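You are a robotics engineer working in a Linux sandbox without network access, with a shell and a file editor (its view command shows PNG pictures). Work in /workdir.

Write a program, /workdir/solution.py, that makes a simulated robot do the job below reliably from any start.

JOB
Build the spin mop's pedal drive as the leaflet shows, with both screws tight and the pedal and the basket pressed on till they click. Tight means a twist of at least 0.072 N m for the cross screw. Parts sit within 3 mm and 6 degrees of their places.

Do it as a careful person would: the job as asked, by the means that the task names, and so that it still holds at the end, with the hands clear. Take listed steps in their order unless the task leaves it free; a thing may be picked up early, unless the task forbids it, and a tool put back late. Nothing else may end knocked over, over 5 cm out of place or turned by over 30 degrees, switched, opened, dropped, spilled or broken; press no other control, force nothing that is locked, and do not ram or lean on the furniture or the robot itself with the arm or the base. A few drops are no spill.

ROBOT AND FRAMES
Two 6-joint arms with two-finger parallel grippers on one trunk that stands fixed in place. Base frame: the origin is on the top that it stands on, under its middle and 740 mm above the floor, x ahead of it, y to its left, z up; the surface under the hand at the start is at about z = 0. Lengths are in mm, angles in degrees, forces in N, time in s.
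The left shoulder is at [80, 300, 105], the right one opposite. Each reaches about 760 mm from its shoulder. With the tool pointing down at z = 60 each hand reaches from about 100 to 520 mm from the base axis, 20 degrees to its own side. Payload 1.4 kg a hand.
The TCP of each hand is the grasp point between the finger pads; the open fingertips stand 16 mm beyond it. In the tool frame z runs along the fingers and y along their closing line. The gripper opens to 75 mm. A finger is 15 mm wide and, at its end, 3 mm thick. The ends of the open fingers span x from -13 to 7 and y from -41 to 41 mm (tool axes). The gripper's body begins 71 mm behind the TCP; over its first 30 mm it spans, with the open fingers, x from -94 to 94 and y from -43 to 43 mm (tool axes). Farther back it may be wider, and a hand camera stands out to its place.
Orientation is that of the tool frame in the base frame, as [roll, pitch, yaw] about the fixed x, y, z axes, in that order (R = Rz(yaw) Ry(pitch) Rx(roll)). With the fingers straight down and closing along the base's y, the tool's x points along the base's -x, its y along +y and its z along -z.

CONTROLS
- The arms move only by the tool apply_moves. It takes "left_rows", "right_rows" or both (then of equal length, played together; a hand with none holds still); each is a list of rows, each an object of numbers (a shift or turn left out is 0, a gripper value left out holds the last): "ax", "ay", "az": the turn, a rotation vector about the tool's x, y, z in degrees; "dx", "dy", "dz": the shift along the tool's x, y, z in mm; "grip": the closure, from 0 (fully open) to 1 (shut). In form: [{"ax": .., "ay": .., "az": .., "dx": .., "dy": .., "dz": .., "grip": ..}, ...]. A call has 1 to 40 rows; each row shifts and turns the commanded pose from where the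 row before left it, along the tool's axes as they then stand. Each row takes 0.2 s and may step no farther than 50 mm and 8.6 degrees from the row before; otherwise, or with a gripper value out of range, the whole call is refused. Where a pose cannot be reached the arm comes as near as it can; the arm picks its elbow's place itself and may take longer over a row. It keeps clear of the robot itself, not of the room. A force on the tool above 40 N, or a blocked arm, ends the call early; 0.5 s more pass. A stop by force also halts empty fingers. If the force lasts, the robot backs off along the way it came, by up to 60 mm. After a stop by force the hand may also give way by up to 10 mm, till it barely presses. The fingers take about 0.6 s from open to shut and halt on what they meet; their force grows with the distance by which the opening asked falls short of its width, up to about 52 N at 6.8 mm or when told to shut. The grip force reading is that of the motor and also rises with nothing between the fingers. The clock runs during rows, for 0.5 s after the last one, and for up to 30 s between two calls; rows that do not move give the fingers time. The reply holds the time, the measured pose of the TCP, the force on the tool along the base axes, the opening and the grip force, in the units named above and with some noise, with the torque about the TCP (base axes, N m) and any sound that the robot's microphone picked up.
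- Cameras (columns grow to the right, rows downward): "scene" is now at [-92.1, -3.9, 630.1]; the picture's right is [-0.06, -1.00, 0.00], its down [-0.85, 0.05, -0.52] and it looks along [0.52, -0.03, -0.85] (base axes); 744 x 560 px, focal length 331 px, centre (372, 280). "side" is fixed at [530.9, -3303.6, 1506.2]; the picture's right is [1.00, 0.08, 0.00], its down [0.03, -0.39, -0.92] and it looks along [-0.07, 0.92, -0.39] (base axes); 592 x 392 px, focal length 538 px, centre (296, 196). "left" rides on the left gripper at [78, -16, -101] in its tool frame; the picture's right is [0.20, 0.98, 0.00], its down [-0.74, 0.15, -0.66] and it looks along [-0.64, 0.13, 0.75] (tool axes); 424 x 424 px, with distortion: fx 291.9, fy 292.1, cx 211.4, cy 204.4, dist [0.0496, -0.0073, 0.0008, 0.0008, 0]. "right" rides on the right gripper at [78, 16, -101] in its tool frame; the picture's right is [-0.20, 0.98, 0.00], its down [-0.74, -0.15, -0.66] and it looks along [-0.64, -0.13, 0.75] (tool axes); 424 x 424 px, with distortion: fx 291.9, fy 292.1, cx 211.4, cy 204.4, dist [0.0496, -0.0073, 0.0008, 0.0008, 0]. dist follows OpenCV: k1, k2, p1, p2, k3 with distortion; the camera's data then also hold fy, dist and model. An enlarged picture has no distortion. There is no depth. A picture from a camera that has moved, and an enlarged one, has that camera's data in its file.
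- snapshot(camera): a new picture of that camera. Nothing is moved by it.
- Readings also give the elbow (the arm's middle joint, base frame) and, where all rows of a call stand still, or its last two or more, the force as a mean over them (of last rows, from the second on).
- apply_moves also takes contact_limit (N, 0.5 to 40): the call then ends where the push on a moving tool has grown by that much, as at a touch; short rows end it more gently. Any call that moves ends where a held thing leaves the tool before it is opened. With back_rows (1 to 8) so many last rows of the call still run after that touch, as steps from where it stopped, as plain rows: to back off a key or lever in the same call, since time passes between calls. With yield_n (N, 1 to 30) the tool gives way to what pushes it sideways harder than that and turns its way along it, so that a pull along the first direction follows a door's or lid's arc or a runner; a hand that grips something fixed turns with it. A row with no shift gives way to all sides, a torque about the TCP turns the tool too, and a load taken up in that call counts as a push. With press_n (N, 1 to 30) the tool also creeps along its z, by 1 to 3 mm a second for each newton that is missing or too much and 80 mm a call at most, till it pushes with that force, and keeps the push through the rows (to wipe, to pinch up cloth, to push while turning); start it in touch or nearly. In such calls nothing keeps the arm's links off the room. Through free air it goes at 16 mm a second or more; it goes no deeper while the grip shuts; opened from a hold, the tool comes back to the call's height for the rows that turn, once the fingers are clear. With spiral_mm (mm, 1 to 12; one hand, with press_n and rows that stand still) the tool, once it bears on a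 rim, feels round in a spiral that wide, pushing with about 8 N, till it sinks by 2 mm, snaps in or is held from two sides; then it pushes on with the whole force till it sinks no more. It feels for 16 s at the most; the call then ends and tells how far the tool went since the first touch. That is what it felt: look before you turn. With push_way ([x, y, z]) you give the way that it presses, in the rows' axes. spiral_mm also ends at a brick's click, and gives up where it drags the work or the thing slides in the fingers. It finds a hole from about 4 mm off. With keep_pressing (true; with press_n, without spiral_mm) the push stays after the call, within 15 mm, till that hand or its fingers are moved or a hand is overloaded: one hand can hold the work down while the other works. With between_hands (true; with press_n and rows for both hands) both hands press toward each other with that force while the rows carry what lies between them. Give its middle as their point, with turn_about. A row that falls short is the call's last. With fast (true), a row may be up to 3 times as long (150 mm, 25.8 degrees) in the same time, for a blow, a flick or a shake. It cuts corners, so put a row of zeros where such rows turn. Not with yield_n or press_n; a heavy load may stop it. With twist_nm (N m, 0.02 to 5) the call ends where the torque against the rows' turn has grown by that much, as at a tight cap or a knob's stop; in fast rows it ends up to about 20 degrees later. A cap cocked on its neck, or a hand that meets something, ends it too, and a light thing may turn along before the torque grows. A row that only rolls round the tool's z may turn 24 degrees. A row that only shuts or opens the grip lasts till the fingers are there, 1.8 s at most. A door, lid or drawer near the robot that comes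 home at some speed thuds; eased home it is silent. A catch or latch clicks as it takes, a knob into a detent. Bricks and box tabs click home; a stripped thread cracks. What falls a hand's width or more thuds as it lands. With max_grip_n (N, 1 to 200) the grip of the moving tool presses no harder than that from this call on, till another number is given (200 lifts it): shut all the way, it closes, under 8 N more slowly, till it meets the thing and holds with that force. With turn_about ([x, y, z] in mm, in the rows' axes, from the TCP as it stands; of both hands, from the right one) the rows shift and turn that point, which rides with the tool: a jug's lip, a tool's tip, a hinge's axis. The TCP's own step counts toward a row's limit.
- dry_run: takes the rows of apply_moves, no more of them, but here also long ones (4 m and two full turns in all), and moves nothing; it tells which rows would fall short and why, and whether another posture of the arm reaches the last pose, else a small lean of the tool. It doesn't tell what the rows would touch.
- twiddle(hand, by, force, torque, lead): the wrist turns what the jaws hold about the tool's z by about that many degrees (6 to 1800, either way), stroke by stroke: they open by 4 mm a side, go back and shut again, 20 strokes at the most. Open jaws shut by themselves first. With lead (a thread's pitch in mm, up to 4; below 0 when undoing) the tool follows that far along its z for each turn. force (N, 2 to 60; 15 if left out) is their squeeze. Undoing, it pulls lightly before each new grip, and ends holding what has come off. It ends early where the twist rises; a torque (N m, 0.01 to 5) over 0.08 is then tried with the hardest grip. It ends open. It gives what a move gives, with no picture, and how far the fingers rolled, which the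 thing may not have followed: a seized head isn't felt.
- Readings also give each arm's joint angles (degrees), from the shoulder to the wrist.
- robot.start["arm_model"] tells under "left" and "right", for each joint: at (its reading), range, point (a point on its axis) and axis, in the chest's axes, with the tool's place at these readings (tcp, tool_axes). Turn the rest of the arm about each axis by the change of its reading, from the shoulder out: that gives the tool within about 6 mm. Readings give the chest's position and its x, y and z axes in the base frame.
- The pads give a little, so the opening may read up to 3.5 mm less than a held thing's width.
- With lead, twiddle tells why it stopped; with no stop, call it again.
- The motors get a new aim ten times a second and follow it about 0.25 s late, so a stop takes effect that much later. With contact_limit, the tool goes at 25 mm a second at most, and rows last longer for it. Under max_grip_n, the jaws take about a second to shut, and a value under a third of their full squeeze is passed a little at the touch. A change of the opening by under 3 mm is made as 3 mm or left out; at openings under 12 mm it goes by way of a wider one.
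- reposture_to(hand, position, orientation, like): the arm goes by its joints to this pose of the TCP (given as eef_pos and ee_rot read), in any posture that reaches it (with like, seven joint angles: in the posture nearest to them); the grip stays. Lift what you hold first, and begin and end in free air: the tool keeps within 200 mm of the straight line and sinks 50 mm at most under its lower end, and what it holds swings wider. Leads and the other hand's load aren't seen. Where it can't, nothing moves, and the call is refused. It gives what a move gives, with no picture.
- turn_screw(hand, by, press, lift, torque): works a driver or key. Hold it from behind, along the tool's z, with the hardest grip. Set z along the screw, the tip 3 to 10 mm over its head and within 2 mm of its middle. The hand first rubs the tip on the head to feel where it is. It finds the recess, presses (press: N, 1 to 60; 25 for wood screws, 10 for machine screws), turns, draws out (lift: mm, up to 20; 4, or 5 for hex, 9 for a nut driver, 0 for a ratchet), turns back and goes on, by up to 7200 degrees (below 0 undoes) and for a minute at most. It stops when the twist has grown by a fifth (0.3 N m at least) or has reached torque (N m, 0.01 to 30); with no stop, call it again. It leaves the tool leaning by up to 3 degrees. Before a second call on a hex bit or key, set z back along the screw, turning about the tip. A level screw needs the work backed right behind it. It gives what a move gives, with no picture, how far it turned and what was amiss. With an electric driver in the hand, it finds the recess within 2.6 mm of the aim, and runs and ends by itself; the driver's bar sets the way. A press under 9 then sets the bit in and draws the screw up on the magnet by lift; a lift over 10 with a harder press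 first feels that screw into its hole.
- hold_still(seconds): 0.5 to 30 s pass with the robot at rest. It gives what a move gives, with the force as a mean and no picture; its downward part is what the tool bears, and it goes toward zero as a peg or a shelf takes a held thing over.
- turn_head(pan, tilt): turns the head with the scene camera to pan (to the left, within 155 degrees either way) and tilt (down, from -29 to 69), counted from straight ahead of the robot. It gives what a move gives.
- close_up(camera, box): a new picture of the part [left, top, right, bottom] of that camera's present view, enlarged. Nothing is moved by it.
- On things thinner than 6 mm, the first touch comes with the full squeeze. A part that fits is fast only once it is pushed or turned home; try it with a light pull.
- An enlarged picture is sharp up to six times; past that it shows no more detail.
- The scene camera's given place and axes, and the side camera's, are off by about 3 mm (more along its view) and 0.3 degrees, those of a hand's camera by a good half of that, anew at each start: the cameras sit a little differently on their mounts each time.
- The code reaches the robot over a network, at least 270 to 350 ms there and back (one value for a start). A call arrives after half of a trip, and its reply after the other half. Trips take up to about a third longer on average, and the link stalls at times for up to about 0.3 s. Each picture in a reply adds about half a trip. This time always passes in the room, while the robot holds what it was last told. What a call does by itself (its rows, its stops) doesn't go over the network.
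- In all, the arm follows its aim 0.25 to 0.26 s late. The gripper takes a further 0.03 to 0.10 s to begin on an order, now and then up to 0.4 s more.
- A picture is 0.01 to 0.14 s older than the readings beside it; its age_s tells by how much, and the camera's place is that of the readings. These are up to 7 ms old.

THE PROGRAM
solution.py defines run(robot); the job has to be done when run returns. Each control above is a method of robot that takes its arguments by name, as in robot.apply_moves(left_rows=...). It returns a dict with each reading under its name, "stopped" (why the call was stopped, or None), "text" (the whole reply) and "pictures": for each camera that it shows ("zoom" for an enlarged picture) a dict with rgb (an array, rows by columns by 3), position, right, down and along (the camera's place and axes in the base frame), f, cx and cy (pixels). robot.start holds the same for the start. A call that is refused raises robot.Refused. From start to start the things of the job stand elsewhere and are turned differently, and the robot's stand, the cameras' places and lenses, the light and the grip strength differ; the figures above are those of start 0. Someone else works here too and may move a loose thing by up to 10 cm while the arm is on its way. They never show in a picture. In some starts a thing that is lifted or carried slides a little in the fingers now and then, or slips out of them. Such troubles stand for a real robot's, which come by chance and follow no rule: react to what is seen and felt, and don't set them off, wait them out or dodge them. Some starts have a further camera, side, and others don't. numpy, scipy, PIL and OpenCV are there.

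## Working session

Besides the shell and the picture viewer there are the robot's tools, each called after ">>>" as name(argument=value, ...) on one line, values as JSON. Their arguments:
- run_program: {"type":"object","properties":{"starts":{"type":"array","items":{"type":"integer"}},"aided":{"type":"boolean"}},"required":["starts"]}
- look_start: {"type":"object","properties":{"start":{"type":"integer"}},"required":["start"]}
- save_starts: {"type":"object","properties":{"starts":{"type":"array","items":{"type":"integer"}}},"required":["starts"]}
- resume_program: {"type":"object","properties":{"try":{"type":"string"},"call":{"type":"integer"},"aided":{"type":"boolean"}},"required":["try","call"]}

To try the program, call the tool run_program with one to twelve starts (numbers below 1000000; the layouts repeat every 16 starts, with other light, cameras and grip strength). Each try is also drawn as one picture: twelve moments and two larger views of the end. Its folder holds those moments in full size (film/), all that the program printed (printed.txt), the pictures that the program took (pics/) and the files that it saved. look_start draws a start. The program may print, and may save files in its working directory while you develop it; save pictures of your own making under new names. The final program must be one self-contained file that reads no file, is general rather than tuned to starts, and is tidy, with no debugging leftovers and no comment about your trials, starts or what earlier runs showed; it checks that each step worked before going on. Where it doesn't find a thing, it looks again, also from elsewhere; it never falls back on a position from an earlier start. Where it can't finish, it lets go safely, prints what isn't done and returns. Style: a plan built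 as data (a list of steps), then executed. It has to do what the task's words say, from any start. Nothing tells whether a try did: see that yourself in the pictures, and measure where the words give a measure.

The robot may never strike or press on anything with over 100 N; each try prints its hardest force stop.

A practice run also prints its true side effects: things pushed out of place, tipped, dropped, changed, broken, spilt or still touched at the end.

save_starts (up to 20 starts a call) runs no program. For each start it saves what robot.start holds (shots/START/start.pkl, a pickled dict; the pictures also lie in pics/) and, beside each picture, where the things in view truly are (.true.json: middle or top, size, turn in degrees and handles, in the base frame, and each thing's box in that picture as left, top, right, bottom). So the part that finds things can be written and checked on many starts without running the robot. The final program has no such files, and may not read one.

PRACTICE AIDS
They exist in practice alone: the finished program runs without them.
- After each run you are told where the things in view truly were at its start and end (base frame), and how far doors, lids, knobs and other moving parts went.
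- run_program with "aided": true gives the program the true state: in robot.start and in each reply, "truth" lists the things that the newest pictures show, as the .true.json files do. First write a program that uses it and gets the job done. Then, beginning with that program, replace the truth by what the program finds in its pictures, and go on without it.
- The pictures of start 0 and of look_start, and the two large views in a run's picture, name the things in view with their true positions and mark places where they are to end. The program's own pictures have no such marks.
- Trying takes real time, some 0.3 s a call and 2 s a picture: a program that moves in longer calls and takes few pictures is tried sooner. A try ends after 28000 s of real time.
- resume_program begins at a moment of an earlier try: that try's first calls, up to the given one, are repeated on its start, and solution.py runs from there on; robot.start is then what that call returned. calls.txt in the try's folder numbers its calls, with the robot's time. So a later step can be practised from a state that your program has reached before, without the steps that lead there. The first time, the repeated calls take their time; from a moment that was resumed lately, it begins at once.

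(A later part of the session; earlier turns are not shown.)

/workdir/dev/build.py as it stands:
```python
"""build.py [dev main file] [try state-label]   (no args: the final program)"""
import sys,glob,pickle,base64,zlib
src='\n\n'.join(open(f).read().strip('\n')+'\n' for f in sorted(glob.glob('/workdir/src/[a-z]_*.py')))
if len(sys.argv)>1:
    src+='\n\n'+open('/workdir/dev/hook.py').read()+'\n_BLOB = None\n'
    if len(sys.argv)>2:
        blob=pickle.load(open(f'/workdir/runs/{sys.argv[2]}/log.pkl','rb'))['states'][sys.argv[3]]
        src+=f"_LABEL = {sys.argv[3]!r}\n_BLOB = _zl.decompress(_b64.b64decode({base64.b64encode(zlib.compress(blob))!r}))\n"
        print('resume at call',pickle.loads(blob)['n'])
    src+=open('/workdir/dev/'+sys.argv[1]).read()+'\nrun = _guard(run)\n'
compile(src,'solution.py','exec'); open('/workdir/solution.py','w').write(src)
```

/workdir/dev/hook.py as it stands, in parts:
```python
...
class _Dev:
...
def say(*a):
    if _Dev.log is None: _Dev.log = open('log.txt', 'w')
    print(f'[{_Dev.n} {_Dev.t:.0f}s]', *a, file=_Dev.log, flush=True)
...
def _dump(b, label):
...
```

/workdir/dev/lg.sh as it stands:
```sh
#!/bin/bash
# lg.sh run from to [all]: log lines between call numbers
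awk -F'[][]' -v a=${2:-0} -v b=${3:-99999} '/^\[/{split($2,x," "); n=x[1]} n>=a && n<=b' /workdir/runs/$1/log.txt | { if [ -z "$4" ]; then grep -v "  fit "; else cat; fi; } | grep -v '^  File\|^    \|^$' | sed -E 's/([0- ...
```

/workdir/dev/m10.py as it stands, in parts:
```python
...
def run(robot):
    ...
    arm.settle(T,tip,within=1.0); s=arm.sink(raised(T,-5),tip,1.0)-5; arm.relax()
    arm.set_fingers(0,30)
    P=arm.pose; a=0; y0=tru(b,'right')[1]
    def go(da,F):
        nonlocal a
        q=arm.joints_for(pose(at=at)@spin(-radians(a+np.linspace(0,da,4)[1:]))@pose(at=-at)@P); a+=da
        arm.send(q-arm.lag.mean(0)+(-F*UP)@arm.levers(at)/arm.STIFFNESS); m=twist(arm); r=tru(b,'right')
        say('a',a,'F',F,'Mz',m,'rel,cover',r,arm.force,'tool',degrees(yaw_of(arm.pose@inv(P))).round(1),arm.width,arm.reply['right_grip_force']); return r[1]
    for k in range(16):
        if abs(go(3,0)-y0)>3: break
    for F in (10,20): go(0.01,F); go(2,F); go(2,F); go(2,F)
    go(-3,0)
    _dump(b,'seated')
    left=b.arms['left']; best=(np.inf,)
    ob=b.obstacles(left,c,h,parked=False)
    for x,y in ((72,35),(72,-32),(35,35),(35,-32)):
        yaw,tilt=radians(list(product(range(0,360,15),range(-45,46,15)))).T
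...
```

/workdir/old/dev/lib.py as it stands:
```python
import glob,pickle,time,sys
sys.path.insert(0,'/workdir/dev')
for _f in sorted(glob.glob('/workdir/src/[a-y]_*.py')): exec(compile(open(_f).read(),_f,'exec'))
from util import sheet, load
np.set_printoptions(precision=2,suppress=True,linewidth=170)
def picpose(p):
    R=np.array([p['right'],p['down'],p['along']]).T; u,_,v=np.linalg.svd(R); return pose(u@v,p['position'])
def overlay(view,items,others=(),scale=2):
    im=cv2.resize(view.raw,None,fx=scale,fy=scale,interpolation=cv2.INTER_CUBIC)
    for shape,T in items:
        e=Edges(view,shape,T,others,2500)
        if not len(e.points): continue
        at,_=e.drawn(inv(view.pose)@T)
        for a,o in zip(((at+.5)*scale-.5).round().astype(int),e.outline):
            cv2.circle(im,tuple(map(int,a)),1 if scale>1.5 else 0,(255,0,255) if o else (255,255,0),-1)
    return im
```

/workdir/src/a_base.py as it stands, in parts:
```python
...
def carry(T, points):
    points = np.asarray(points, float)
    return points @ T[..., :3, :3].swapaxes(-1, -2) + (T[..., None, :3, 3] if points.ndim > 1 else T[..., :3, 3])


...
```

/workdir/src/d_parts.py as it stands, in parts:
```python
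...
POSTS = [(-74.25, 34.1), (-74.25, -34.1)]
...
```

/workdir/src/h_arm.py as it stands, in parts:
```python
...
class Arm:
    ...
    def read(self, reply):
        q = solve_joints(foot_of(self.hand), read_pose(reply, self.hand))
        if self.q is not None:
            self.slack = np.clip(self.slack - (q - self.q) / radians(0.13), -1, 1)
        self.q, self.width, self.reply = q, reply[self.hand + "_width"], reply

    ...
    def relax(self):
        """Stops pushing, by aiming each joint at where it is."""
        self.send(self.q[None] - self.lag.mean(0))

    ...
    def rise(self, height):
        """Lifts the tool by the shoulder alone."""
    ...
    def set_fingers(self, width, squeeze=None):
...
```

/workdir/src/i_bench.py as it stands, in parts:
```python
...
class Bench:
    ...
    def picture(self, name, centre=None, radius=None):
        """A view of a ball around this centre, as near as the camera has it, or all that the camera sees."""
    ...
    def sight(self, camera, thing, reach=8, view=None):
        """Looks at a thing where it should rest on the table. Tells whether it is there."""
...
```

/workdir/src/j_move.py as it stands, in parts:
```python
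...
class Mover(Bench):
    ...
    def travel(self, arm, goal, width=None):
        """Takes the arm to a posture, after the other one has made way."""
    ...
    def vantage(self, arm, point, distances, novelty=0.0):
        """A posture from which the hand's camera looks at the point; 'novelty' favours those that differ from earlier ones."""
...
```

```bash
cd /workdir && dev/lg.sh 034_start16 0 9999 | grep -v "STATE\|settled" | sed -E 's/\.0([],])/\1/g'
```

```text
[784 1224s] regrip 1 0 2.5 7.2 [ 2.16 -0.56 6.43] (244, 66, [253, -130, 34])
[786 1226s] True Mz 0.05 lag 0.87 rel,cover (243, 66.0) [-0.6 0.1 0.2] tool -8.8 [-2.3 -0.2 -6.6] 7.6 51.9
[788 1228s] True Mz 0.05 lag 1.01 rel,cover (242, 66.0) [1.2 1.4 0.7] tool -18.7 [-1.4 0.6 -6.7] 7.2 51.9
[790 1231s] True Mz 0.01 lag -0.13 rel,cover (242, 66.0) [4. 2.4 1.4] tool -29.8 [-0.9 1.6 -6.6] 7.2 51.6
[792 1233s] True Mz 0.1 lag 0.49 rel,cover (243, 66.0) [-0.9 1.6 -0.1] tool -39.2 [-0.5 2.2 -6.5] 7.2 51.7
[794 1235s] True Mz 0.1 lag 1.14 rel,cover (242, 66.0) [1.9 1.8 0.2] tool -48.5 [ 0. 3.2 -6.6] 7.2 52.2
[796 1237s] True Mz 0.03 lag 0.53 rel,cover (241, 66.0) [2.2 2.1 0.2] tool -59.2 [ 0.7 3.4 -6.7] 7.2 52.7
[798 1239s] True Mz 0.11 lag 0.61 rel,cover (241, 66.0) [3.3 2.8 1.4] tool -69.2 [ 1.8 3.7 -6.9] 7.6 52.0
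[800 1241s] True Mz 0.06 lag 0.21 rel,cover (241, 66.0) [-0.3 0.1 0.2] tool -79.7 [ 2.1 3. -6.7] 7.2 52.1
[816 1265s] regrip 1 0 7.5 0.0 [0.88 0.32 4.33] (241, 66, [252, -129, 34])
[818 1267s] True Mz 0.05 lag 0.56 rel,cover (241, 66.0) [3. 2.3 0.6] tool -29.4 [-0.1 0.8 -4.2] 0.0 35.9
[820 1269s] True Mz 0.03 lag 0.26 rel,cover (241, 66.0) [2.7 2.1 1.5] tool -59.6 [ 0.3 1.4 -5. ] 0.0 35.4
[833 1288s] regrip 1 1.3 2.5 0.0 [ 0.58 -0.34 -1.1 ] (241, 66, [252, -129, 34])
[835 1290s] True Mz 0.06 lag 0.69 rel,cover (241, 66.0) [2.2 0.9 0.2] tool -9.4 [ 1.4 -0.1 0.5] 0.0 40.1
[837 1292s] True Mz 0.01 lag 0.59 rel,cover (241, 66.0) [1.2 1.8 1.5] tool -19.2 [0.7 1.1 0.1] 0.0 40.2
[839 1295s] True Mz 0.08 lag 0.56 rel,cover (241, 66.0) [2.8 1. 0.3] tool -29.4 [1.6 0.9 1.3] 0.0 40.1
[841 1297s] True Mz 0.04 lag 0.01 rel,cover (241, 66.0) [1.7 1.8 0.7] tool -39.6 [-1.3 1.3 1.3] 0.0 39.7
[843 1299s] True Mz 0.05 lag 0.07 rel,cover (241, 66.0) [0.2 1.3 0. ] tool -49.6 [-1.2 0.9 1.5] 0.0 40.6
[845 1301s] True Mz 0.03 lag 0.18 rel,cover (241, 66.0) [2.3 2.9 0.2] tool -59.6 [1.1 2. 1.9] 0.0 39.8
[847 1303s] True Mz 0.02 lag 0.02 rel,cover (241, 66.0) [2.7 1.7 1.2] tool -69.6 [0.6 2.5 1.8] 0.0 39.9
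[849 1305s] True Mz 0.04 lag 0.55 rel,cover (241, 66.0) [3. 1.9 1.6] tool -79.4 [1.2 1.5 1.2] 0.0 39.5
[866 1330s] regrip 4 0 2.5 0.0 [ 0.59 -0.5 4.49] (241, 66, [252, -129, 34])
[868 1332s] True Mz 0.03 lag 0.54 rel,cover (241, 66.0) [2.8 2.4 0.2] tool -9.6 [ 1.6 -0.2 -5.2] 0.0 40.4
[870 1334s] True Mz 0.03 lag 0.09 rel,cover (241, 66.0) [1.2 1.2 1.1] tool -19.5 [-0.4 1.2 -4.6] 0.0 40.6
[872 1336s] True Mz 0.05 lag 0.38 rel,cover (241, 66.0) [1.6 2.7 0.5] tool -29.4 [ 0.7 0.7 -5. ] 0.0 40.6
[874 1338s] True Mz 0.05 lag 0.62 rel,cover (241, 66.0) [4.4 2.4 0.7] tool -39.4 [ 1.4 0.1 -4.1] 0.0 40.1
[876 1340s] True Mz 0.05 lag 0.21 rel,cover (241, 66.0) [3.6 2. 0.1] tool -49.5 [-0.4 1.1 -4.4] 0.0 39.9
[878 1342s] True Mz 0.03 lag 0.25 rel,cover (241, 66.0) [1.7 1.5 0.6] tool -59.5 [ 0.5 1.5 -4.2] 0.0 40.2
[880 1344s] True Mz 0.02 lag 0.67 rel,cover (241, 66.0) [2.5 1.9 1. ] tool -69.3 [ 0.4 0.7 -4.6] 0.0 40.4
[882 1347s] True Mz 0.02 lag 0.52 rel,cover (241, 66.0) [4.5 2.4 0.8] tool -79.4 [ 1.2 1.4 -3.7] 0.0 39.7
[898 1370s] regrip -1.5 0 2.5 0.0 [ 2.17 -0.63 5.36] (241, 66, [253, -129, 34])
[900 1372s] True Mz 0.01 lag 0.32 rel,cover (241, 66.0) [1.3 1.5 0.5] tool -9.6 [-0.4 -0.1 -5.1] 0.0 40.3
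[902 1374s] True Mz 0.06 lag 0.69 rel,cover (241, 66.0) [3.6 2.2 0.8] tool -19.4 [-1.1 -0.8 -5.3] 0.0 40.2
[904 1376s] True Mz 0.06 lag -0.16 rel,cover (241, 66.0) [2.2 1.6 0.7] tool -29.8 [-2.5 1.2 -4.8] 0.0 40.6
[906 1379s] True Mz 0.04 lag -0.02 rel,cover (241, 66.0) [2.2 1.5 0.5] tool -39.6 [-2.3 2.1 -5.4] 0.0 39.8
[908 1381s] True Mz 0.04 lag 0.13 rel,cover (241, 66.0) [-0.2 1.8 0.3] tool -49.7 [-1.3 1.7 -4.7] 0.0 40.2
[910 1383s] True Mz 0.06 lag 0.26 rel,cover (241, 66.0) [ 0.8 1.6 -0.2] tool -59.5 [-0.8 2. -5.1] 0.0 40.4
[912 1385s] True Mz 0.08 lag 0.35 rel,cover (241, 66.0) [3.9 3.7 1.3] tool -69.5 [ 0.2 2.4 -5.6] 0.0 40.4
[914 1387s] True Mz 0.04 lag -0.32 rel,cover (241, 66.0) [1.3 0.4 0.2] tool -80.1 [-0.3 2.7 -5.4] 0.0 40.2
[914 1387s] cpu 2.58
```

```bash
cd /workdir && dev/lg.sh 034_start16 0 9999 all | grep " fit "; cd dev; python v.py 034_start16 776 r784 r792 806 r816 r833
```

```text
[776 1215s] fit right cover 0.70/0.71 sh0.56 d [-3.4 -2.5 8.1] r [-0.1 5.7 -3.6]
[776 1215s] fit right cover 0.70/0.71 sh0.56 d [-0.1 -0.1 0.2] r [-0. 0.1 -0. ]
[806 1251s] fit right cover 0.86/0.81 sh0.56 d [-3. 0.4 5.9] r [ 2.7 2.1 -0.5]
[826 1279s] fit right cover 0.86/0.83 sh0.55 d [-3.8 0.2 5. ] r [ 1.9 2.7 -0.4]
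[855 1315s] fit right cover 0.88/0.84 sh0.54 d [-2. 0.3 4.3] r [ 1.5 2.6 -0.5]
[888 1357s] fit right cover 0.77/0.72 sh0.55 d [-2. -2.6 2.7] r [ 0.4 2.8 -1.1]
[888 1357s] fit right cover 0.77/0.71 sh0.55 d [-0. -0. 0.1] r [ 0. 0. -0.]
```

View /workdir/pics/a.png

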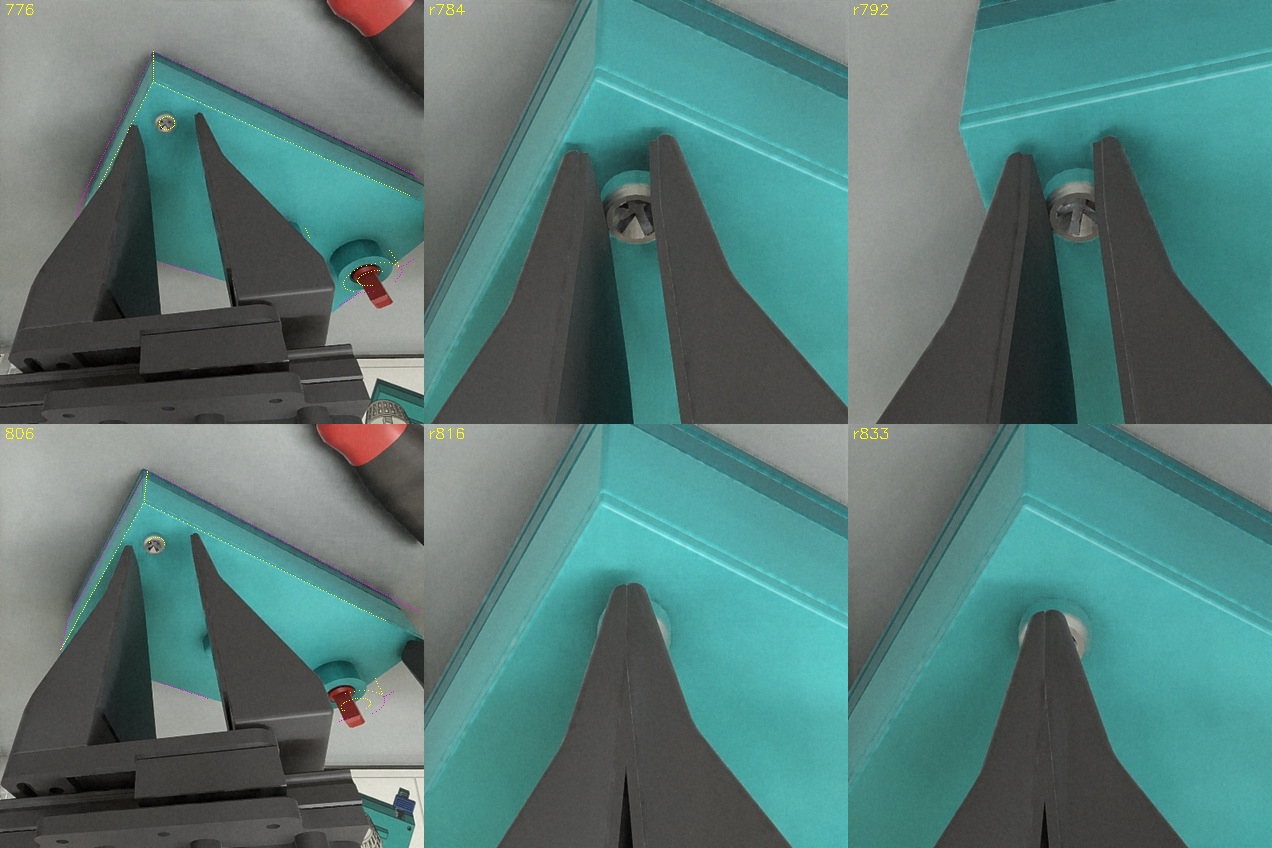

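```bash
cd /workdir/dev && python - <<'EOF'
s=open('m10.py').read()
k=s.index("    for k in range(16):")
s=s[:k]+'''    go(18,0); go(6,0); arm.relax(); arm.set_fingers(22); arm.rise(15); arm.aim=None; arm.lag=radians([[-0.22, -0.43, -0.3, -0.19, -0.37, -0.28], [0.22, 0.65, 0.35, 0.21, 0.33, 0.3]])
    b.travel(arm,b.vantage(arm,c.middle,(210,260)),40); b.sight(arm.hand,c,40); b.picture('right',carry(c.pose,[*POSTS[0],29]),5)
    _dump(b,'snug')
    d=b.things['screwdriver']; _Dev.shots=[]
    for k in range(5):
        b.travel(arm,b.vantage(arm,carry(d.pose,[20 if k<2 else 95,0,8]),(220,260) if k<2 else (130,170),novelty=5),40); b.sight('right',d,6)
        for p,r in (([0,0,12],115),([-50,0,15],60),([95,0,4],10)):
            v=b.picture('right',carry(d.pose,p),r); _Dev.fits.append(dict(n=v.n,name='shot',f=v.f,centre=v.centre,pose=v.pose,white=v.white,covers=[],cam='right',found=d.pose,hand=(arm.width,arm.pose),others=[])); say(k,p)
    _dump(b,'end')
'''
open('m13.py','w').write(s)
EOF
cd ..; python dev/build.py m13.py 030_start16 's2'; cat src/c_shape.py src/e_see.py
```

```text
resume at call 634
# ---------------------------------------------------------------- shapes and their edges

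SHARP, SMOOTH, OPENING, WIRE = range(4)


class Solid:
    """A convex prism or frustum between two counter-clockwise outlines."""

    def __init__(self, low, high, z0, z1, sides=SHARP, rims=SHARP, edged=True, frame=np.eye(4)):
        n = len(low)
        a, b = carry(frame, np.c_[low, np.full(n, z0)]), carry(frame, np.c_[high, np.full(n, z1)])
        nxt, up = (np.arange(n) + 1) % n, frame[:3, 2]
        faces = unit(np.cross(a[nxt] - a + b[nxt] - b, b - a))
        self.corners = np.r_[a, b]
        self.normals = np.r_[faces, [up, -up]]
        self.offsets = (self.normals @ self.corners.T).max(1)
        self.centre = self.corners.mean(0)
        self.radius = norm(self.corners - self.centre, axis=1).max()
        self.edges = []
        for i in range(n if edged else 0):
            self.edges += [(a[i], a[nxt[i]], faces[i], -up, rims), (b[i], b[nxt[i]], faces[i], up, rims),
                           (a[i], b[i], faces[i - 1], faces[i], sides)]

    def contains(self, points):
        return (points @ self.normals.T < self.offsets).all(1)

    def hides(self, points, ways):
        """Whether the ray from each point along its way meets the solid."""
        gap, rate = self.offsets - points @ self.normals.T, ways @ self.normals.T
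        t = gap / np.where(np.abs(rate) < 1e-9, 1e-9, rate)
        return np.where(rate <= -1e-9, t, 0).max(1) < np.where(rate > -1e-9, t, np.inf).min(1) - 0.02


def rect(x0, x1, y0, y1):
    return np.array([[x0, y0], [x1, y0], [x1, y1], [x0, y1]], float)


def square(half):
    return rect(-half, half, -half, half)


def bevelled(half_x, half_y, bevel):
    x, y = half_x - bevel, half_y - bevel
    half = np.array([[x, -half_y], [half_x, -y], [half_x, y], [x, half_y]])
    return np.r_[half, -half]


def ring(x, y, r, n=24):
    a = np.arange(n) * 2 * pi / n
    return np.c_[x + r * cos(a), y + r * sin(a)]


def box(x0, x1, y0, y1, z0, z1, **options):
    return Solid(rect(x0, x1, y0, y1), rect(x0, x1, y0, y1), z0, z1, **options)


def cone(x, y, r0, r1, z0, z1, n=24, **options):
    return Solid(ring(x, y, r0, n), ring(x, y, r1, n), z0, z1, SMOOTH, **options)


def tooth(root, tip, widths=(2.1, 1.8, 0.7)):
    """The outline of a tooth along +x, from its half widths at the root, the middle and the tip."""
    xs = [root - 0.6, (root + tip) / 2, tip]
    return np.array([[x, -w] for x, w in zip(xs, widths)] + [[x, w] for x, w in zip(xs[::-1], widths[::-1])])


def gear(teeth, z0, z1, phase=0.0):
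    """A spur gear of module 2.5 with a tooth at the angle 'phase'."""
    root, tip = 1.25 * teeth - 2.85, 1.25 * teeth + 2.35
    outline = tooth(root, tip)
    return [cone(0, 0, root, root, z0, z1, 48)] + [
        Solid(outline, outline, z0, z1, frame=spin(phase + 2 * pi * k / teeth)) for k in range(teeth)]


def hole(x, y, z, r, n=24):
    """The edges of a round opening in a top face."""
    p = np.c_[ring(x, y, r, n), np.full(n, z)]
    return [(p[i - 1], p[i], unit([x, y, z] - (p[i - 1] + p[i]) / 2), UP, OPENING) for i in range(n)]


def wire(path, radius):
    """The two outlines of a round wire along a path."""
    return [(a, b, side * radius * UP, UP, WIRE) for a, b in zip(path, path[1:]) for side in (1, -1)]


class Shape:
    """A thing as a union of convex solids, with points spread along its edges; 'grain' is their spacing."""

    def __init__(self, solids, colour, grain, lines=()):
        self.solids, self.colour, self.grain, self.lines = solids, colour, grain, list(lines)
        self.corners = np.concatenate([s.corners for s in solids] + [line[:2] for line in lines])
        self.centre = (self.corners.min(0) + self.corners.max(0)) / 2
        self.radius = norm(self.corners - self.centre, axis=1).max()
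        self.centres, self.radii = np.reshape([s.centre for s in solids], (-1, 3)), np.array([s.radius for s in solids])

    def spread(self, edges):
        rows = []
        for a, b, n1, n2, kind in edges:
            n = max(1, round(norm(b - a) / self.grain))
            rows.append(np.c_[a + np.outer((np.arange(n) + 0.5) / n, b - a), np.tile(np.r_[unit(b - a), n1, n2, kind], (n, 1))])
        return np.concatenate(rows + [np.zeros((0, 13))])

    @cached_property
    def marks(self):
        """Of each edge point: its place, its tangent, the normals of its two faces and its kind."""
        rows = self.spread([edge for solid in self.solids for edge in solid.edges])
        n1, n2 = rows[:, 6:9], rows[:, 9:12]
        buried = np.zeros(len(rows), bool)
        for way, solid in product((n1 - 0.5 * n2, n2 - 0.5 * n1, n1 + n2), self.solids):
            buried |= solid.contains(rows[:, :3] + 0.05 * way)
        rows = np.r_[rows[~buried], self.spread(self.lines)]
        return rows[:, :3], rows[:, 3:6], rows[:, 6:9], rows[:, 9:12], rows[:, 12]

    def hides(self, points, ways):
        hidden = np.zeros(len(points), bool)
        along = ways @ self.centres.T - (points * ways).sum(1)[:, None]
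        apart = (points ** 2).sum(1)[:, None] - 2 * points @ self.centres.T + (self.centres ** 2).sum(1)
        near = (apart - along ** 2 < self.radii ** 2) & (along > -self.radii)
        for k in np.flatnonzero(near.any(0)):
            rays = np.flatnonzero(near[:, k] & ~hidden)
            hidden[rays] = self.solids[k].hides(points[rays], ways[rays])
        return hidden


# ---------------------------------------------------------------- pictures

def tint(colour, rgb):
    """How much white-balanced pixels (the table is 1, 1, 1) look like the colour, from 0 to 1."""
    r, g, b = rgb[..., 0], rgb[..., 1], rgb[..., 2]
    level = (r + g + b) / 3 + 0.05
    pale = np.clip((0.5 - (rgb.max(-1) - rgb.min(-1)) / level) / 0.2, 0, 1)
    if colour == "teal":
        value = (np.minimum(g, b + 0.1 * level) - r - 1.5 * np.maximum(0, b - g - 0.12 * level)) / level / 0.55
    elif colour == "yellow":
        value = (np.minimum(r, g / 0.8) - b) / level / 0.9 * np.clip((g / (r + 0.01) - 0.66) / 0.08, 0, 1)
    elif colour == "wood":
        value = (r - b) / level / 0.55 * np.clip((g / (r + 0.01) - 0.48) / 0.08, 0, 1)
    elif colour == "red":
        value = (r - 1.35 * np.maximum(g, b)) / level / 0.7
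    elif colour == "blue":
        value = (b - np.maximum(r, 1.15 * g)) / level / 0.45
    elif colour == "black":
        value = (0.85 - level) / 0.4 * pale
    elif colour == "handle":
        value = tint("red", rgb) + tint("black", rgb)
    else:
        value = (level - 0.85) / 0.6 * pale
    return np.clip(value, 0, 1)


def sample(image, pixels):
    """Bilinear values of the image at a grid of pixels."""
    grid = pixels.astype(np.float32)
    return cv2.remap(image, grid[..., 0], grid[..., 1], cv2.INTER_LINEAR, borderMode=cv2.BORDER_REPLICATE)


def blurred(image, sigma):
    return cv2.GaussianBlur(image, (0, 0), sigma)


def slopes(image):
    return [cv2.Sobel(image, cv2.CV_32F, 1 - k, k, scale=1 / 8) for k in (0, 1)]


class View:
    """An undistorted picture with its lens; 'pose' is the best guess of where the camera stood."""

    def __init__(self, picture, where, white=None, covers=(), camera=None):
        self.raw, self.camera = picture["rgb"], camera
        self.f, self.centre = float(picture["f"]), np.array([picture["cx"], picture["cy"]]) - 0.5
        self.size = np.array(self.raw.shape[1::-1])
        self.pose, self.covers = where, covers
        self.white = self.table_colour() if white is None else white
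        self.rgb = self.raw.astype(np.float32) / self.white.astype(np.float32)
        self.tints, self.levels = {}, {}

    def table_colour(self):
        """The commonest grey that is not dark."""
        pixels = cv2.blur(self.raw, (5, 5))[::4, ::4].reshape(-1, 3).astype(float)
        grey = pixels[(np.ptp(pixels, axis=1) < 0.22 * pixels.mean(1)) & (pixels.mean(1) > 75)]
        return np.median(grey, axis=0) if len(grey) > 50 else np.full(3, 135.0)

    @cached_property
    def grain(self):
        """The slope that mere noise gives."""
        return float(np.median(norm(np.dstack(slopes(blurred(self.rgb, 0.9)))[::3, ::3], axis=2)))

    @cached_property
    def free(self):
        """The pixels that none of the covering outlines (the robot's own body) takes."""
        mask = np.ones(self.raw.shape[:2], np.uint8)
        for points in self.covers:
            ahead = points[points[:, 2] > 10]
            if len(ahead) > 2:
                cv2.fillConvexPoly(mask, cv2.convexHull(self.pixel(ahead).clip(-2e4, 2e4).round().astype(np.int32)), 0)
        return mask

    @cached_property
    def speckle(self):
        """Small grey marks on grey ground, as bare metal makes them."""
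        smooth = blurred(self.rgb, 0.7)
        ground = cv2.medianBlur(self.raw, 31) / self.white.astype(np.float32)
        grey = (np.ptp(smooth, axis=2) < 0.3 * smooth.mean(2) + 0.03) & (np.ptp(ground, axis=2) < 0.25 * ground.mean(2))
        return np.clip(np.abs(smooth.mean(2) / (ground.mean(2) + 0.02) - 1) / 0.25 - 0.15, 0, 1) * grey

    @cached_property
    def strange(self):
        """The pixels that show neither the bare table nor a shadow on it."""
        smooth = blurred(self.rgb, 1.2)
        level = smooth.mean(2)
        return cv2.morphologyEx(((np.ptp(smooth, axis=2) > 0.22 * level) | (level < 0.42)).astype(np.uint8), cv2.MORPH_OPEN, np.ones((3, 3)))

    def tinted(self, colour):
        if colour not in self.tints:
            self.tints[colour] = tint(colour, blurred(self.rgb, 0.7))
        return self.tints[colour]

    def features(self, colour, scale):
        """At a reduced scale: the edges' direction (as a doubled angle) and the slope of the tint."""
        if (colour, scale) not in self.levels:
            small = cv2.resize(self.rgb, None, fx=scale, fy=scale, interpolation=cv2.INTER_AREA)
            gx, gy = slopes(blurred(small, 0.6))
            strength = (gx * gx + gy * gy).sum(2)
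            layers = [layer.sum(2) / (strength + 0.04 ** 2) for layer in (gx * gx - gy * gy, 2 * gx * gy)]
            layers += [-3 * g for g in slopes(tint(colour, small))] if colour else [0 * strength] * 2
            free = cv2.resize(self.free, small.shape[1::-1], interpolation=cv2.INTER_NEAREST)
            self.levels[colour, scale] = blurred(np.dstack(layers) * free[..., None], 0.7)
        return self.levels[colour, scale]

    def pixel(self, local):
        return self.centre + self.f * local[..., :2] / np.maximum(local[..., 2:], 1.0)

    def project(self, points):
        return self.pixel(carry(inv(self.pose), points))

    def rays(self, pixels):
        offsets = (np.asarray(pixels, float) - self.centre) / self.f
        return np.concatenate([offsets, np.ones_like(offsets[..., :1])], -1) @ self.pose[:3, :3].T

    def on_level(self, pixels, z):
        ways = self.rays(pixels)
        return self.pose[:3, 3] + ways * ((z - self.pose[2, 3]) / np.minimum(ways[..., 2:], -1e-3))

    def shows(self, pixels, margin=3):
        column, row = np.moveaxis(pixels.round().clip(0, self.size - 1).astype(int), -1, 0)
        return ((pixels > margin) & (pixels < self.size - 1 - margin)).all(-1) & (self.free[row, column] > 0)


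class Edges:
    """The edge points of a shape at the pose T that a view shows, given other things that may hide them."""

    def __init__(self, view, shape, T, others=(), most=500):
        self.view, self.shape = view, shape
        points, tangents, n1, n2, kind = shape.marks
        eye = carry(inv(T), view.pose[:3, 3])
        ways = unit(eye - points)
        f1, f2 = (n1 * ways).sum(1), (n2 * ways).sum(1)
        contour = np.where(kind == WIRE, True, (f1 * f2 < 0) & (kind != OPENING))
        use = contour | np.where(kind == OPENING, f2 > 0.2, (f1 > 0) & (f2 > 0) & (kind == SHARP))
        use &= np.abs((tangents * ways).sum(1)) < 0.97
        pick = np.flatnonzero(use)
        pick = pick[np.linspace(0, len(pick) - 1, min(len(pick), 3 * most)).astype(int)]
        points, tangents, n1, n2, kind, ways, contour = (x[pick] for x in (points, tangents, n1, n2, kind, ways, contour))
        outward = unit(np.cross(tangents, ways))
        outward *= np.sign(np.where(kind == WIRE, n1[:, 2], (outward * (n1 + n2)).sum(1)) + 1e-9)[:, None]
        points = points + outward * np.abs(n1[:, 2:]) * (kind == WIRE)[:, None]
        lifted = points + 0.12 * outward * contour[:, None] + 0.3 * ways
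        shown = ~shape.hides(lifted, ways)
        whole = shown.sum()
        shown &= view.shows(view.project(carry(T, points)))
        for other, place in others:
            into = inv(place) @ T
            shown[shown] = ~other.hides(carry(into, lifted[shown]), ways[shown] @ into[:3, :3].T)
        self.share = shown.sum() / max(whole, 1)
        keep = np.flatnonzero(shown)
        keep = keep[np.linspace(0, len(keep) - 1, min(len(keep), most)).astype(int)]
        self.index = pick[keep]
        self.points, self.tangents, self.outward = points[keep], tangents[keep], outward[keep]
        gap = 0.2 + 2.5 * norm(eye - shape.centre) / view.f
        self.outline = contour[keep] & ~shape.hides(self.points + gap * self.outward + 60 * ways[keep], -ways[keep])

    def drawn(self, local):
        """Pixels and outward normals of the points, with the shape at this pose in the camera's frame."""
        at = self.view.pixel(carry(local, self.points))
        along = self.view.pixel(carry(local, self.points + 0.1 * self.tangents)) - at
        normal = unit(along[:, ::-1] * [1, -1])
        out = self.view.pixel(carry(local, self.points + 0.1 * self.outward)) - at
        return at, normal * np.sign((normal * out).sum(1) + 1e-12)[:, None]

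    def search(self, local, reach):
        """Looks along each point's normal for the picture's edge: its pixel, the normal and a weight."""
        at, normal = self.drawn(local)
        steps = np.arange(-np.ceil(reach) - 4, np.ceil(reach) + 4.1, 0.5)
        line = at[:, None] + normal[:, None] * steps[:, None]
        side = (normal[:, ::-1] * [1, -1])[:, None]
        colours = sum(sample(self.view.rgb, line + k * side) for k in (-1, 0, 1)) / 3
        slope = norm(gaussian_filter1d(colours, 1.6, axis=1, order=1), axis=2) * 2
        score = slope / (slope + 0.12)
        if self.shape.colour:
            own = sample(self.view.tinted(self.shape.colour), line)
            inner, outer = np.roll(own, 5, 1), np.roll(own, -5, 1)
            change = np.clip(inner - outer, 0, 1)
            score *= np.where(self.outline[:, None], 0.15 + 0.85 * change, 0.1 + 0.4 * np.maximum(inner, outer))
        peak = (slope >= np.roll(slope, 1, 1)) & (slope > np.roll(slope, -1, 1)) & (np.abs(steps) <= reach)
        best = np.argmax(score * peak * np.exp(-0.5 * (steps / (0.7 * reach)) ** 2), axis=1).clip(1, len(steps) - 2)
        rows = np.arange(len(at))
        left, mid, right = slope[rows, best - 1], slope[rows, best], slope[rows, best + 1]
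        offset = steps[best] + 0.25 * np.clip((right - left) / np.maximum(2 * mid - left - right, 1e-6), -2, 2)
        found = at + normal * offset[:, None]
        clear = peak[rows, best] & (mid > max(0.012, 2.2 * min(self.view.grain, 0.015))) & self.view.shows(found, 2)
        return found, normal, score[rows, best] * clear

    def terms(self, local, found, normal, weight, spread):
        """Normal equations for a twist of the shape in its own frame, and the points' misses in pixels."""
        p = carry(local, self.points)
        miss = ((found - self.view.pixel(p)) * normal).sum(1)
        pull = np.c_[normal, -(normal * p[:, :2]).sum(1) / p[:, 2]] * (self.view.f / p[:, 2:]) @ local[:3, :3]
        J = np.c_[pull, np.cross(self.points, pull)]
        w = weight * np.clip(1 - (miss / spread) ** 2, 0, 1) ** 2
        return (J.T * w) @ J, J.T @ (w * miss), miss


@dataclass
class Fit:
    """A shape fitted to a picture: its pose, the share of its outline and of all its edges that the picture
    bears out, the share of them that is in sight, and the information on the pose."""
    view: View
    pose: np.ndarray
    outline: float = 0.0
    edges: float = 0.0
    share: float = 0.0
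    information: np.ndarray = field(default_factory=lambda: np.zeros((6, 6)))

    def __post_init__(self):
        self.local = inv(self.view.pose) @ self.pose
        self.merit = (self.outline + self.edges) / 2

    def covariance(self, shape):
        """The doubt of the pose, with that which flaws of the shape add, most of all to its distance."""
        flaw = 0.1 if shape.colour else 0.3
        depth = (inv(self.local)[:3, 3] - shape.centre) * flaw / shape.radius
        flaws = np.diag(np.r_[[0.1] * 3, [flaw / shape.radius] * 3] ** 2) + np.pad(np.outer(depth, depth), (0, 3))
        return np.linalg.inv(self.information + np.diag(doubt(100, 60) ** -2)) + flaws


def stiffness_of(shape, T, spread, axes):
    """The information on a twist of the shape at T, given the doubt of its middle along and about the axes."""
    into = adjoint(pose(axes.T @ T[:3, :3]) @ pose(at=-shape.centre))
    return into.T @ np.diag(1 / spread ** 2) @ into


def fit(view, shape, start, spread, reach, others=(), axes=np.eye(3)):
    """Refines a pose on the edges. 'spread' is the start's doubt along and about the axes;
    'reach' is how far, in mm, the edges are sought at first."""
    stiffness, T = stiffness_of(shape, start, spread, axes), start
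    for stage, share in enumerate((1, 0.7, 0.45, 0.25, 0.12, 0, 0)):
        if stage in (0, 2, 5):
            edges = Edges(view, shape, T, others)
            if len(edges.points) < 12:
                return Fit(view, start)
        local = inv(view.pose) @ T
        pixels = max(2.5, min(45, share * reach * view.f / max(carry(local, shape.centre)[2], 50)))
        found, normal, weight = edges.search(local, pixels)
        trust = min(1, 150 / len(weight)) / (0.15 * pixels) ** 2
        for narrow in (1.6, 1.0, 0.7):
            H, push, miss = edges.terms(inv(view.pose) @ T, found, normal, weight * trust, narrow * pixels)
            T = T @ from_twist(np.linalg.solve(H + stiffness, push - stiffness @ to_twist(inv(start) @ T)))
    borne = (np.abs(miss) < 1.3) & (weight > 0.03)
    outline = (borne & (weight > 0.05))[edges.outline].mean() if edges.outline.sum() > 12 else borne.mean()
    return Fit(view, T, outline, borne.mean(), edges.share, H)


def sweep(view, shape, T, reach, others=(), level=True):
    """Slides the shape's edges over the picture by up to 'reach' mm. Gives the best score and the pose there,
    at the same height or, if not 'level', at the same distance."""
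    edges = Edges(view, shape, T, others, 250)
    if len(edges.points) < 12:
        return 0.0, T
    local = inv(view.pose) @ T
    middle = carry(local, shape.centre)
    scale = 2 ** (np.round(2 * np.log2(min(1, max(middle[2], 50) / (view.f * shape.grain * 0.8)))) / 2)
    at, normal = edges.drawn(local)
    at = ((at + 0.5) * scale - 0.5).round().astype(int)
    low, span = at.min(0), int(reach * view.f / max(middle[2], 50) * scale) + 1
    template = np.zeros((*(at.max(0) - low + 1)[::-1], 4), np.float32)
    nx, ny = normal.T
    np.add.at(template, tuple((at - low).T[::-1]), np.c_[nx * nx - ny * ny, 2 * nx * ny, normal * edges.outline[:, None]])
    window = cv2.warpAffine(view.features(shape.colour, scale), np.float32([[1, 0, span - low[0]], [0, 1, span - low[1]]]),
                            (template.shape[1] + 2 * span, template.shape[0] + 2 * span), flags=cv2.INTER_NEAREST)
    _, score, _, best = cv2.minMaxLoc(cv2.matchTemplate(window, template, cv2.TM_CCORR) / len(at))
    pixel, centre = view.pixel(middle) + (np.array(best) - span) / scale, carry(T, shape.centre)
    there = view.on_level(pixel, centre[2]) if level else view.pose[:3, 3] + view.rays(pixel) * middle[2]
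    return score, pose(at=there - centre) @ T


def locate(view, shape, starts, reach, spread, others=(), axes=np.eye(3), level=True):
    """The best fit of a shape from several start poses, each of which may be off by 'reach' mm."""
    swept = sorted((sweep(view, shape, T, reach, others, level) for T in starts), key=lambda s: -s[0])
    if reach > 15:
        near = carry(swept[0][1], shape.centre)
        swept = [sweep(view, shape, pose(at=near - carry(T, shape.centre)) @ T, 0.3 * shape.radius + 3, others, level) for T in starts]
        swept.sort(key=lambda s: -s[0])
    fits = [fit(view, shape, T, spread, 1.5 * shape.grain + 0.03 * shape.radius, others, axes) for T in [starts[0]] + [T for _, T in swept[:3]]]
    return max(fits, key=lambda f: f.merit * min(1, 0.5 + f.share / 0.3) + 0.02 * (f is fits[0]))
```

>>> resume_program(try="030_start16", call=634, aided=true)

```text
start 16: the program ran to its end; ended at 1122 s after 56 calls; force stops 0; side effects: none; picture: runs/035_start16/film.png
truly, at the start (base frame, mm): gear housing middle [406.0, -62.0, 18.0], turned -104.0 degrees; toothed bar middle [83.0, 128.0, 10.0], turned 140.0 degrees; return spring middle [401.0, 127.0, 12.0], turned 106.0 degrees; yellow gear middle [336.0, -227.0, 15.0], turned -73.0 degrees; red spindle middle [394.0, -335.0, 32.0], turned -108.0 degrees; white gear middle [275.0, 192.0, 15.0], turned 54.0 degrees; gear cover middle [410.0, 322.0, 19.0], turned 103.0 degrees; spin basket middle [543.0, -256.0, 31.0], turned 88.0 degrees; pedal middle [361.0, -454.0, 8.0], turned -17.0 degrees; screw block middle [249.0, -336.0, 6.0], turned -90.0 degrees; spring rest middle [401.0, 126.0, 5.0], turned -74.0 degrees; leaflet middle [615.0, 150.0, 133.0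], turned -90.0 degrees; cross screwdriver middle [200.0, -60.0, 15.0], turned -121.0 degrees
truly, at the end (base frame, mm): gear housing middle [341.0, -89.0, 18.0], turned 65.0 degrees; toothed bar middle [334.0, -140.0, 15.0], turned 66.0 degrees; red spindle middle [337.0, -21.0, 37.0], turned -49.0 degrees; gear cover middle [314.0, -76.0, 32.0], turned 66.0 degrees; cross screw middle [181.0, -196.0, 3.0], turned -71.0 degrees; cross screw middle [253.0, -130.0, 34.0], turned -27.0 degrees; spin basket middle [543.0, -256.0, 31.0], turned 88.0 degrees; cross screwdriver middle [200.0, -60.0, 15.0], turned -121.0 degrees; screw block middle [249.0, -336.0, 6.0], turned -90.0 degrees; spring rest middle [401.0, 127.0, 5.0], turned -74.0 degrees; leaflet middle [615.0, 150.0, 133.0], turned -90.0 degrees
```

```bash
cd /workdir && dev/lg.sh 035_start16 0 9999 all | cut -c1-120
```

```text
[636 1060s] fit right cover 0.97/0.94 sh0.41 d [ 1.3 0.9 -0. ] r [0.2 0.3 0.3]
[637 1063s] settled after 1
[652 1078s] a 18 F 0 Mz 48 rel,cover (268.0, 66.0, [252.0, -130.0, 34.0]) [-2.1 -2. 0.2] tool -16.7 7.6 36.9
[658 1084s] a 24 F 0 Mz 38 rel,cover (268.0, 65.0, [252.0, -130.0, 34.0]) [-2.7 -0.8 0.1] tool -22.6 7.6 36.8
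[664 1092s] fit right cover 1.00/0.96 sh0.81 d [ 4.4 -2.9 -0.6] r [-0. -0.3 -3.8]
[665 1092s] === STATE snug
[667 1096s] fit right screwdriver 0.82/0.84 sh1.00 d [-1.8 -1. 0.3] r [ 2.4 -0.9 1.2]
[668 1096s] 0 [0, 0, 12]
[669 1096s] 0 [-50, 0, 15]
[670 1096s] 0 [95, 0, 4]
[672 1101s] fit right screwdriver 0.70/0.71 sh0.96 d [ 3.2 3.4 -4.3] r [ 3.3 -4.7 1.8]
[672 1101s] fit right screwdriver 0.70/0.70 sh0.96 d [ 0.5 0.9 -1.3] r [ 0.1 -2. -0.3]
[673 1101s] 1 [0, 0, 12]
[674 1101s] 1 [-50, 0, 15]
[675 1101s] 1 [95, 0, 4]
[677 1106s] fit right screwdriver 0.00/0.00 sh0.00 d [0. 0. 0.] r [0. 0. 0.]
[678 1106s] 2 [0, 0, 12]
[679 1106s] 2 [-50, 0, 15]
[680 1106s] 2 [95, 0, 4]
[682 1113s] fit right screwdriver 0.66/0.67 sh1.00 d [-2.1 -1.4 0.6] r [ 2. -1.1 0.4]
[682 1113s] fit right screwdriver 0.64/0.66 sh1.00 d [-0. 0. 0.1] r [0.5 0.3 0.1]
[683 1113s] 3 [0, 0, 12]
[684 1113s] 3 [-50, 0, 15]
[685 1113s] 3 [95, 0, 4]
[687 1119s] fit right screwdriver 0.75/0.80 sh0.35 d [-4.9 -2.9 1.3] r [-0.8 -0.4 0.9]
[688 1119s] 4 [0, 0, 12]
[689 1119s] 4 [-50, 0, 15]
[690 1119s] 4 [95, 0, 4]
[690 1119s] === STATE end
[690 1119s] cpu 2.42
```

```bash
cd /workdir/dev; python v.py 035_start16 r665 r668 r669 r670 r673 r674 r680 r683 r684 r685 r688 r690
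```

```text
(no output)
```

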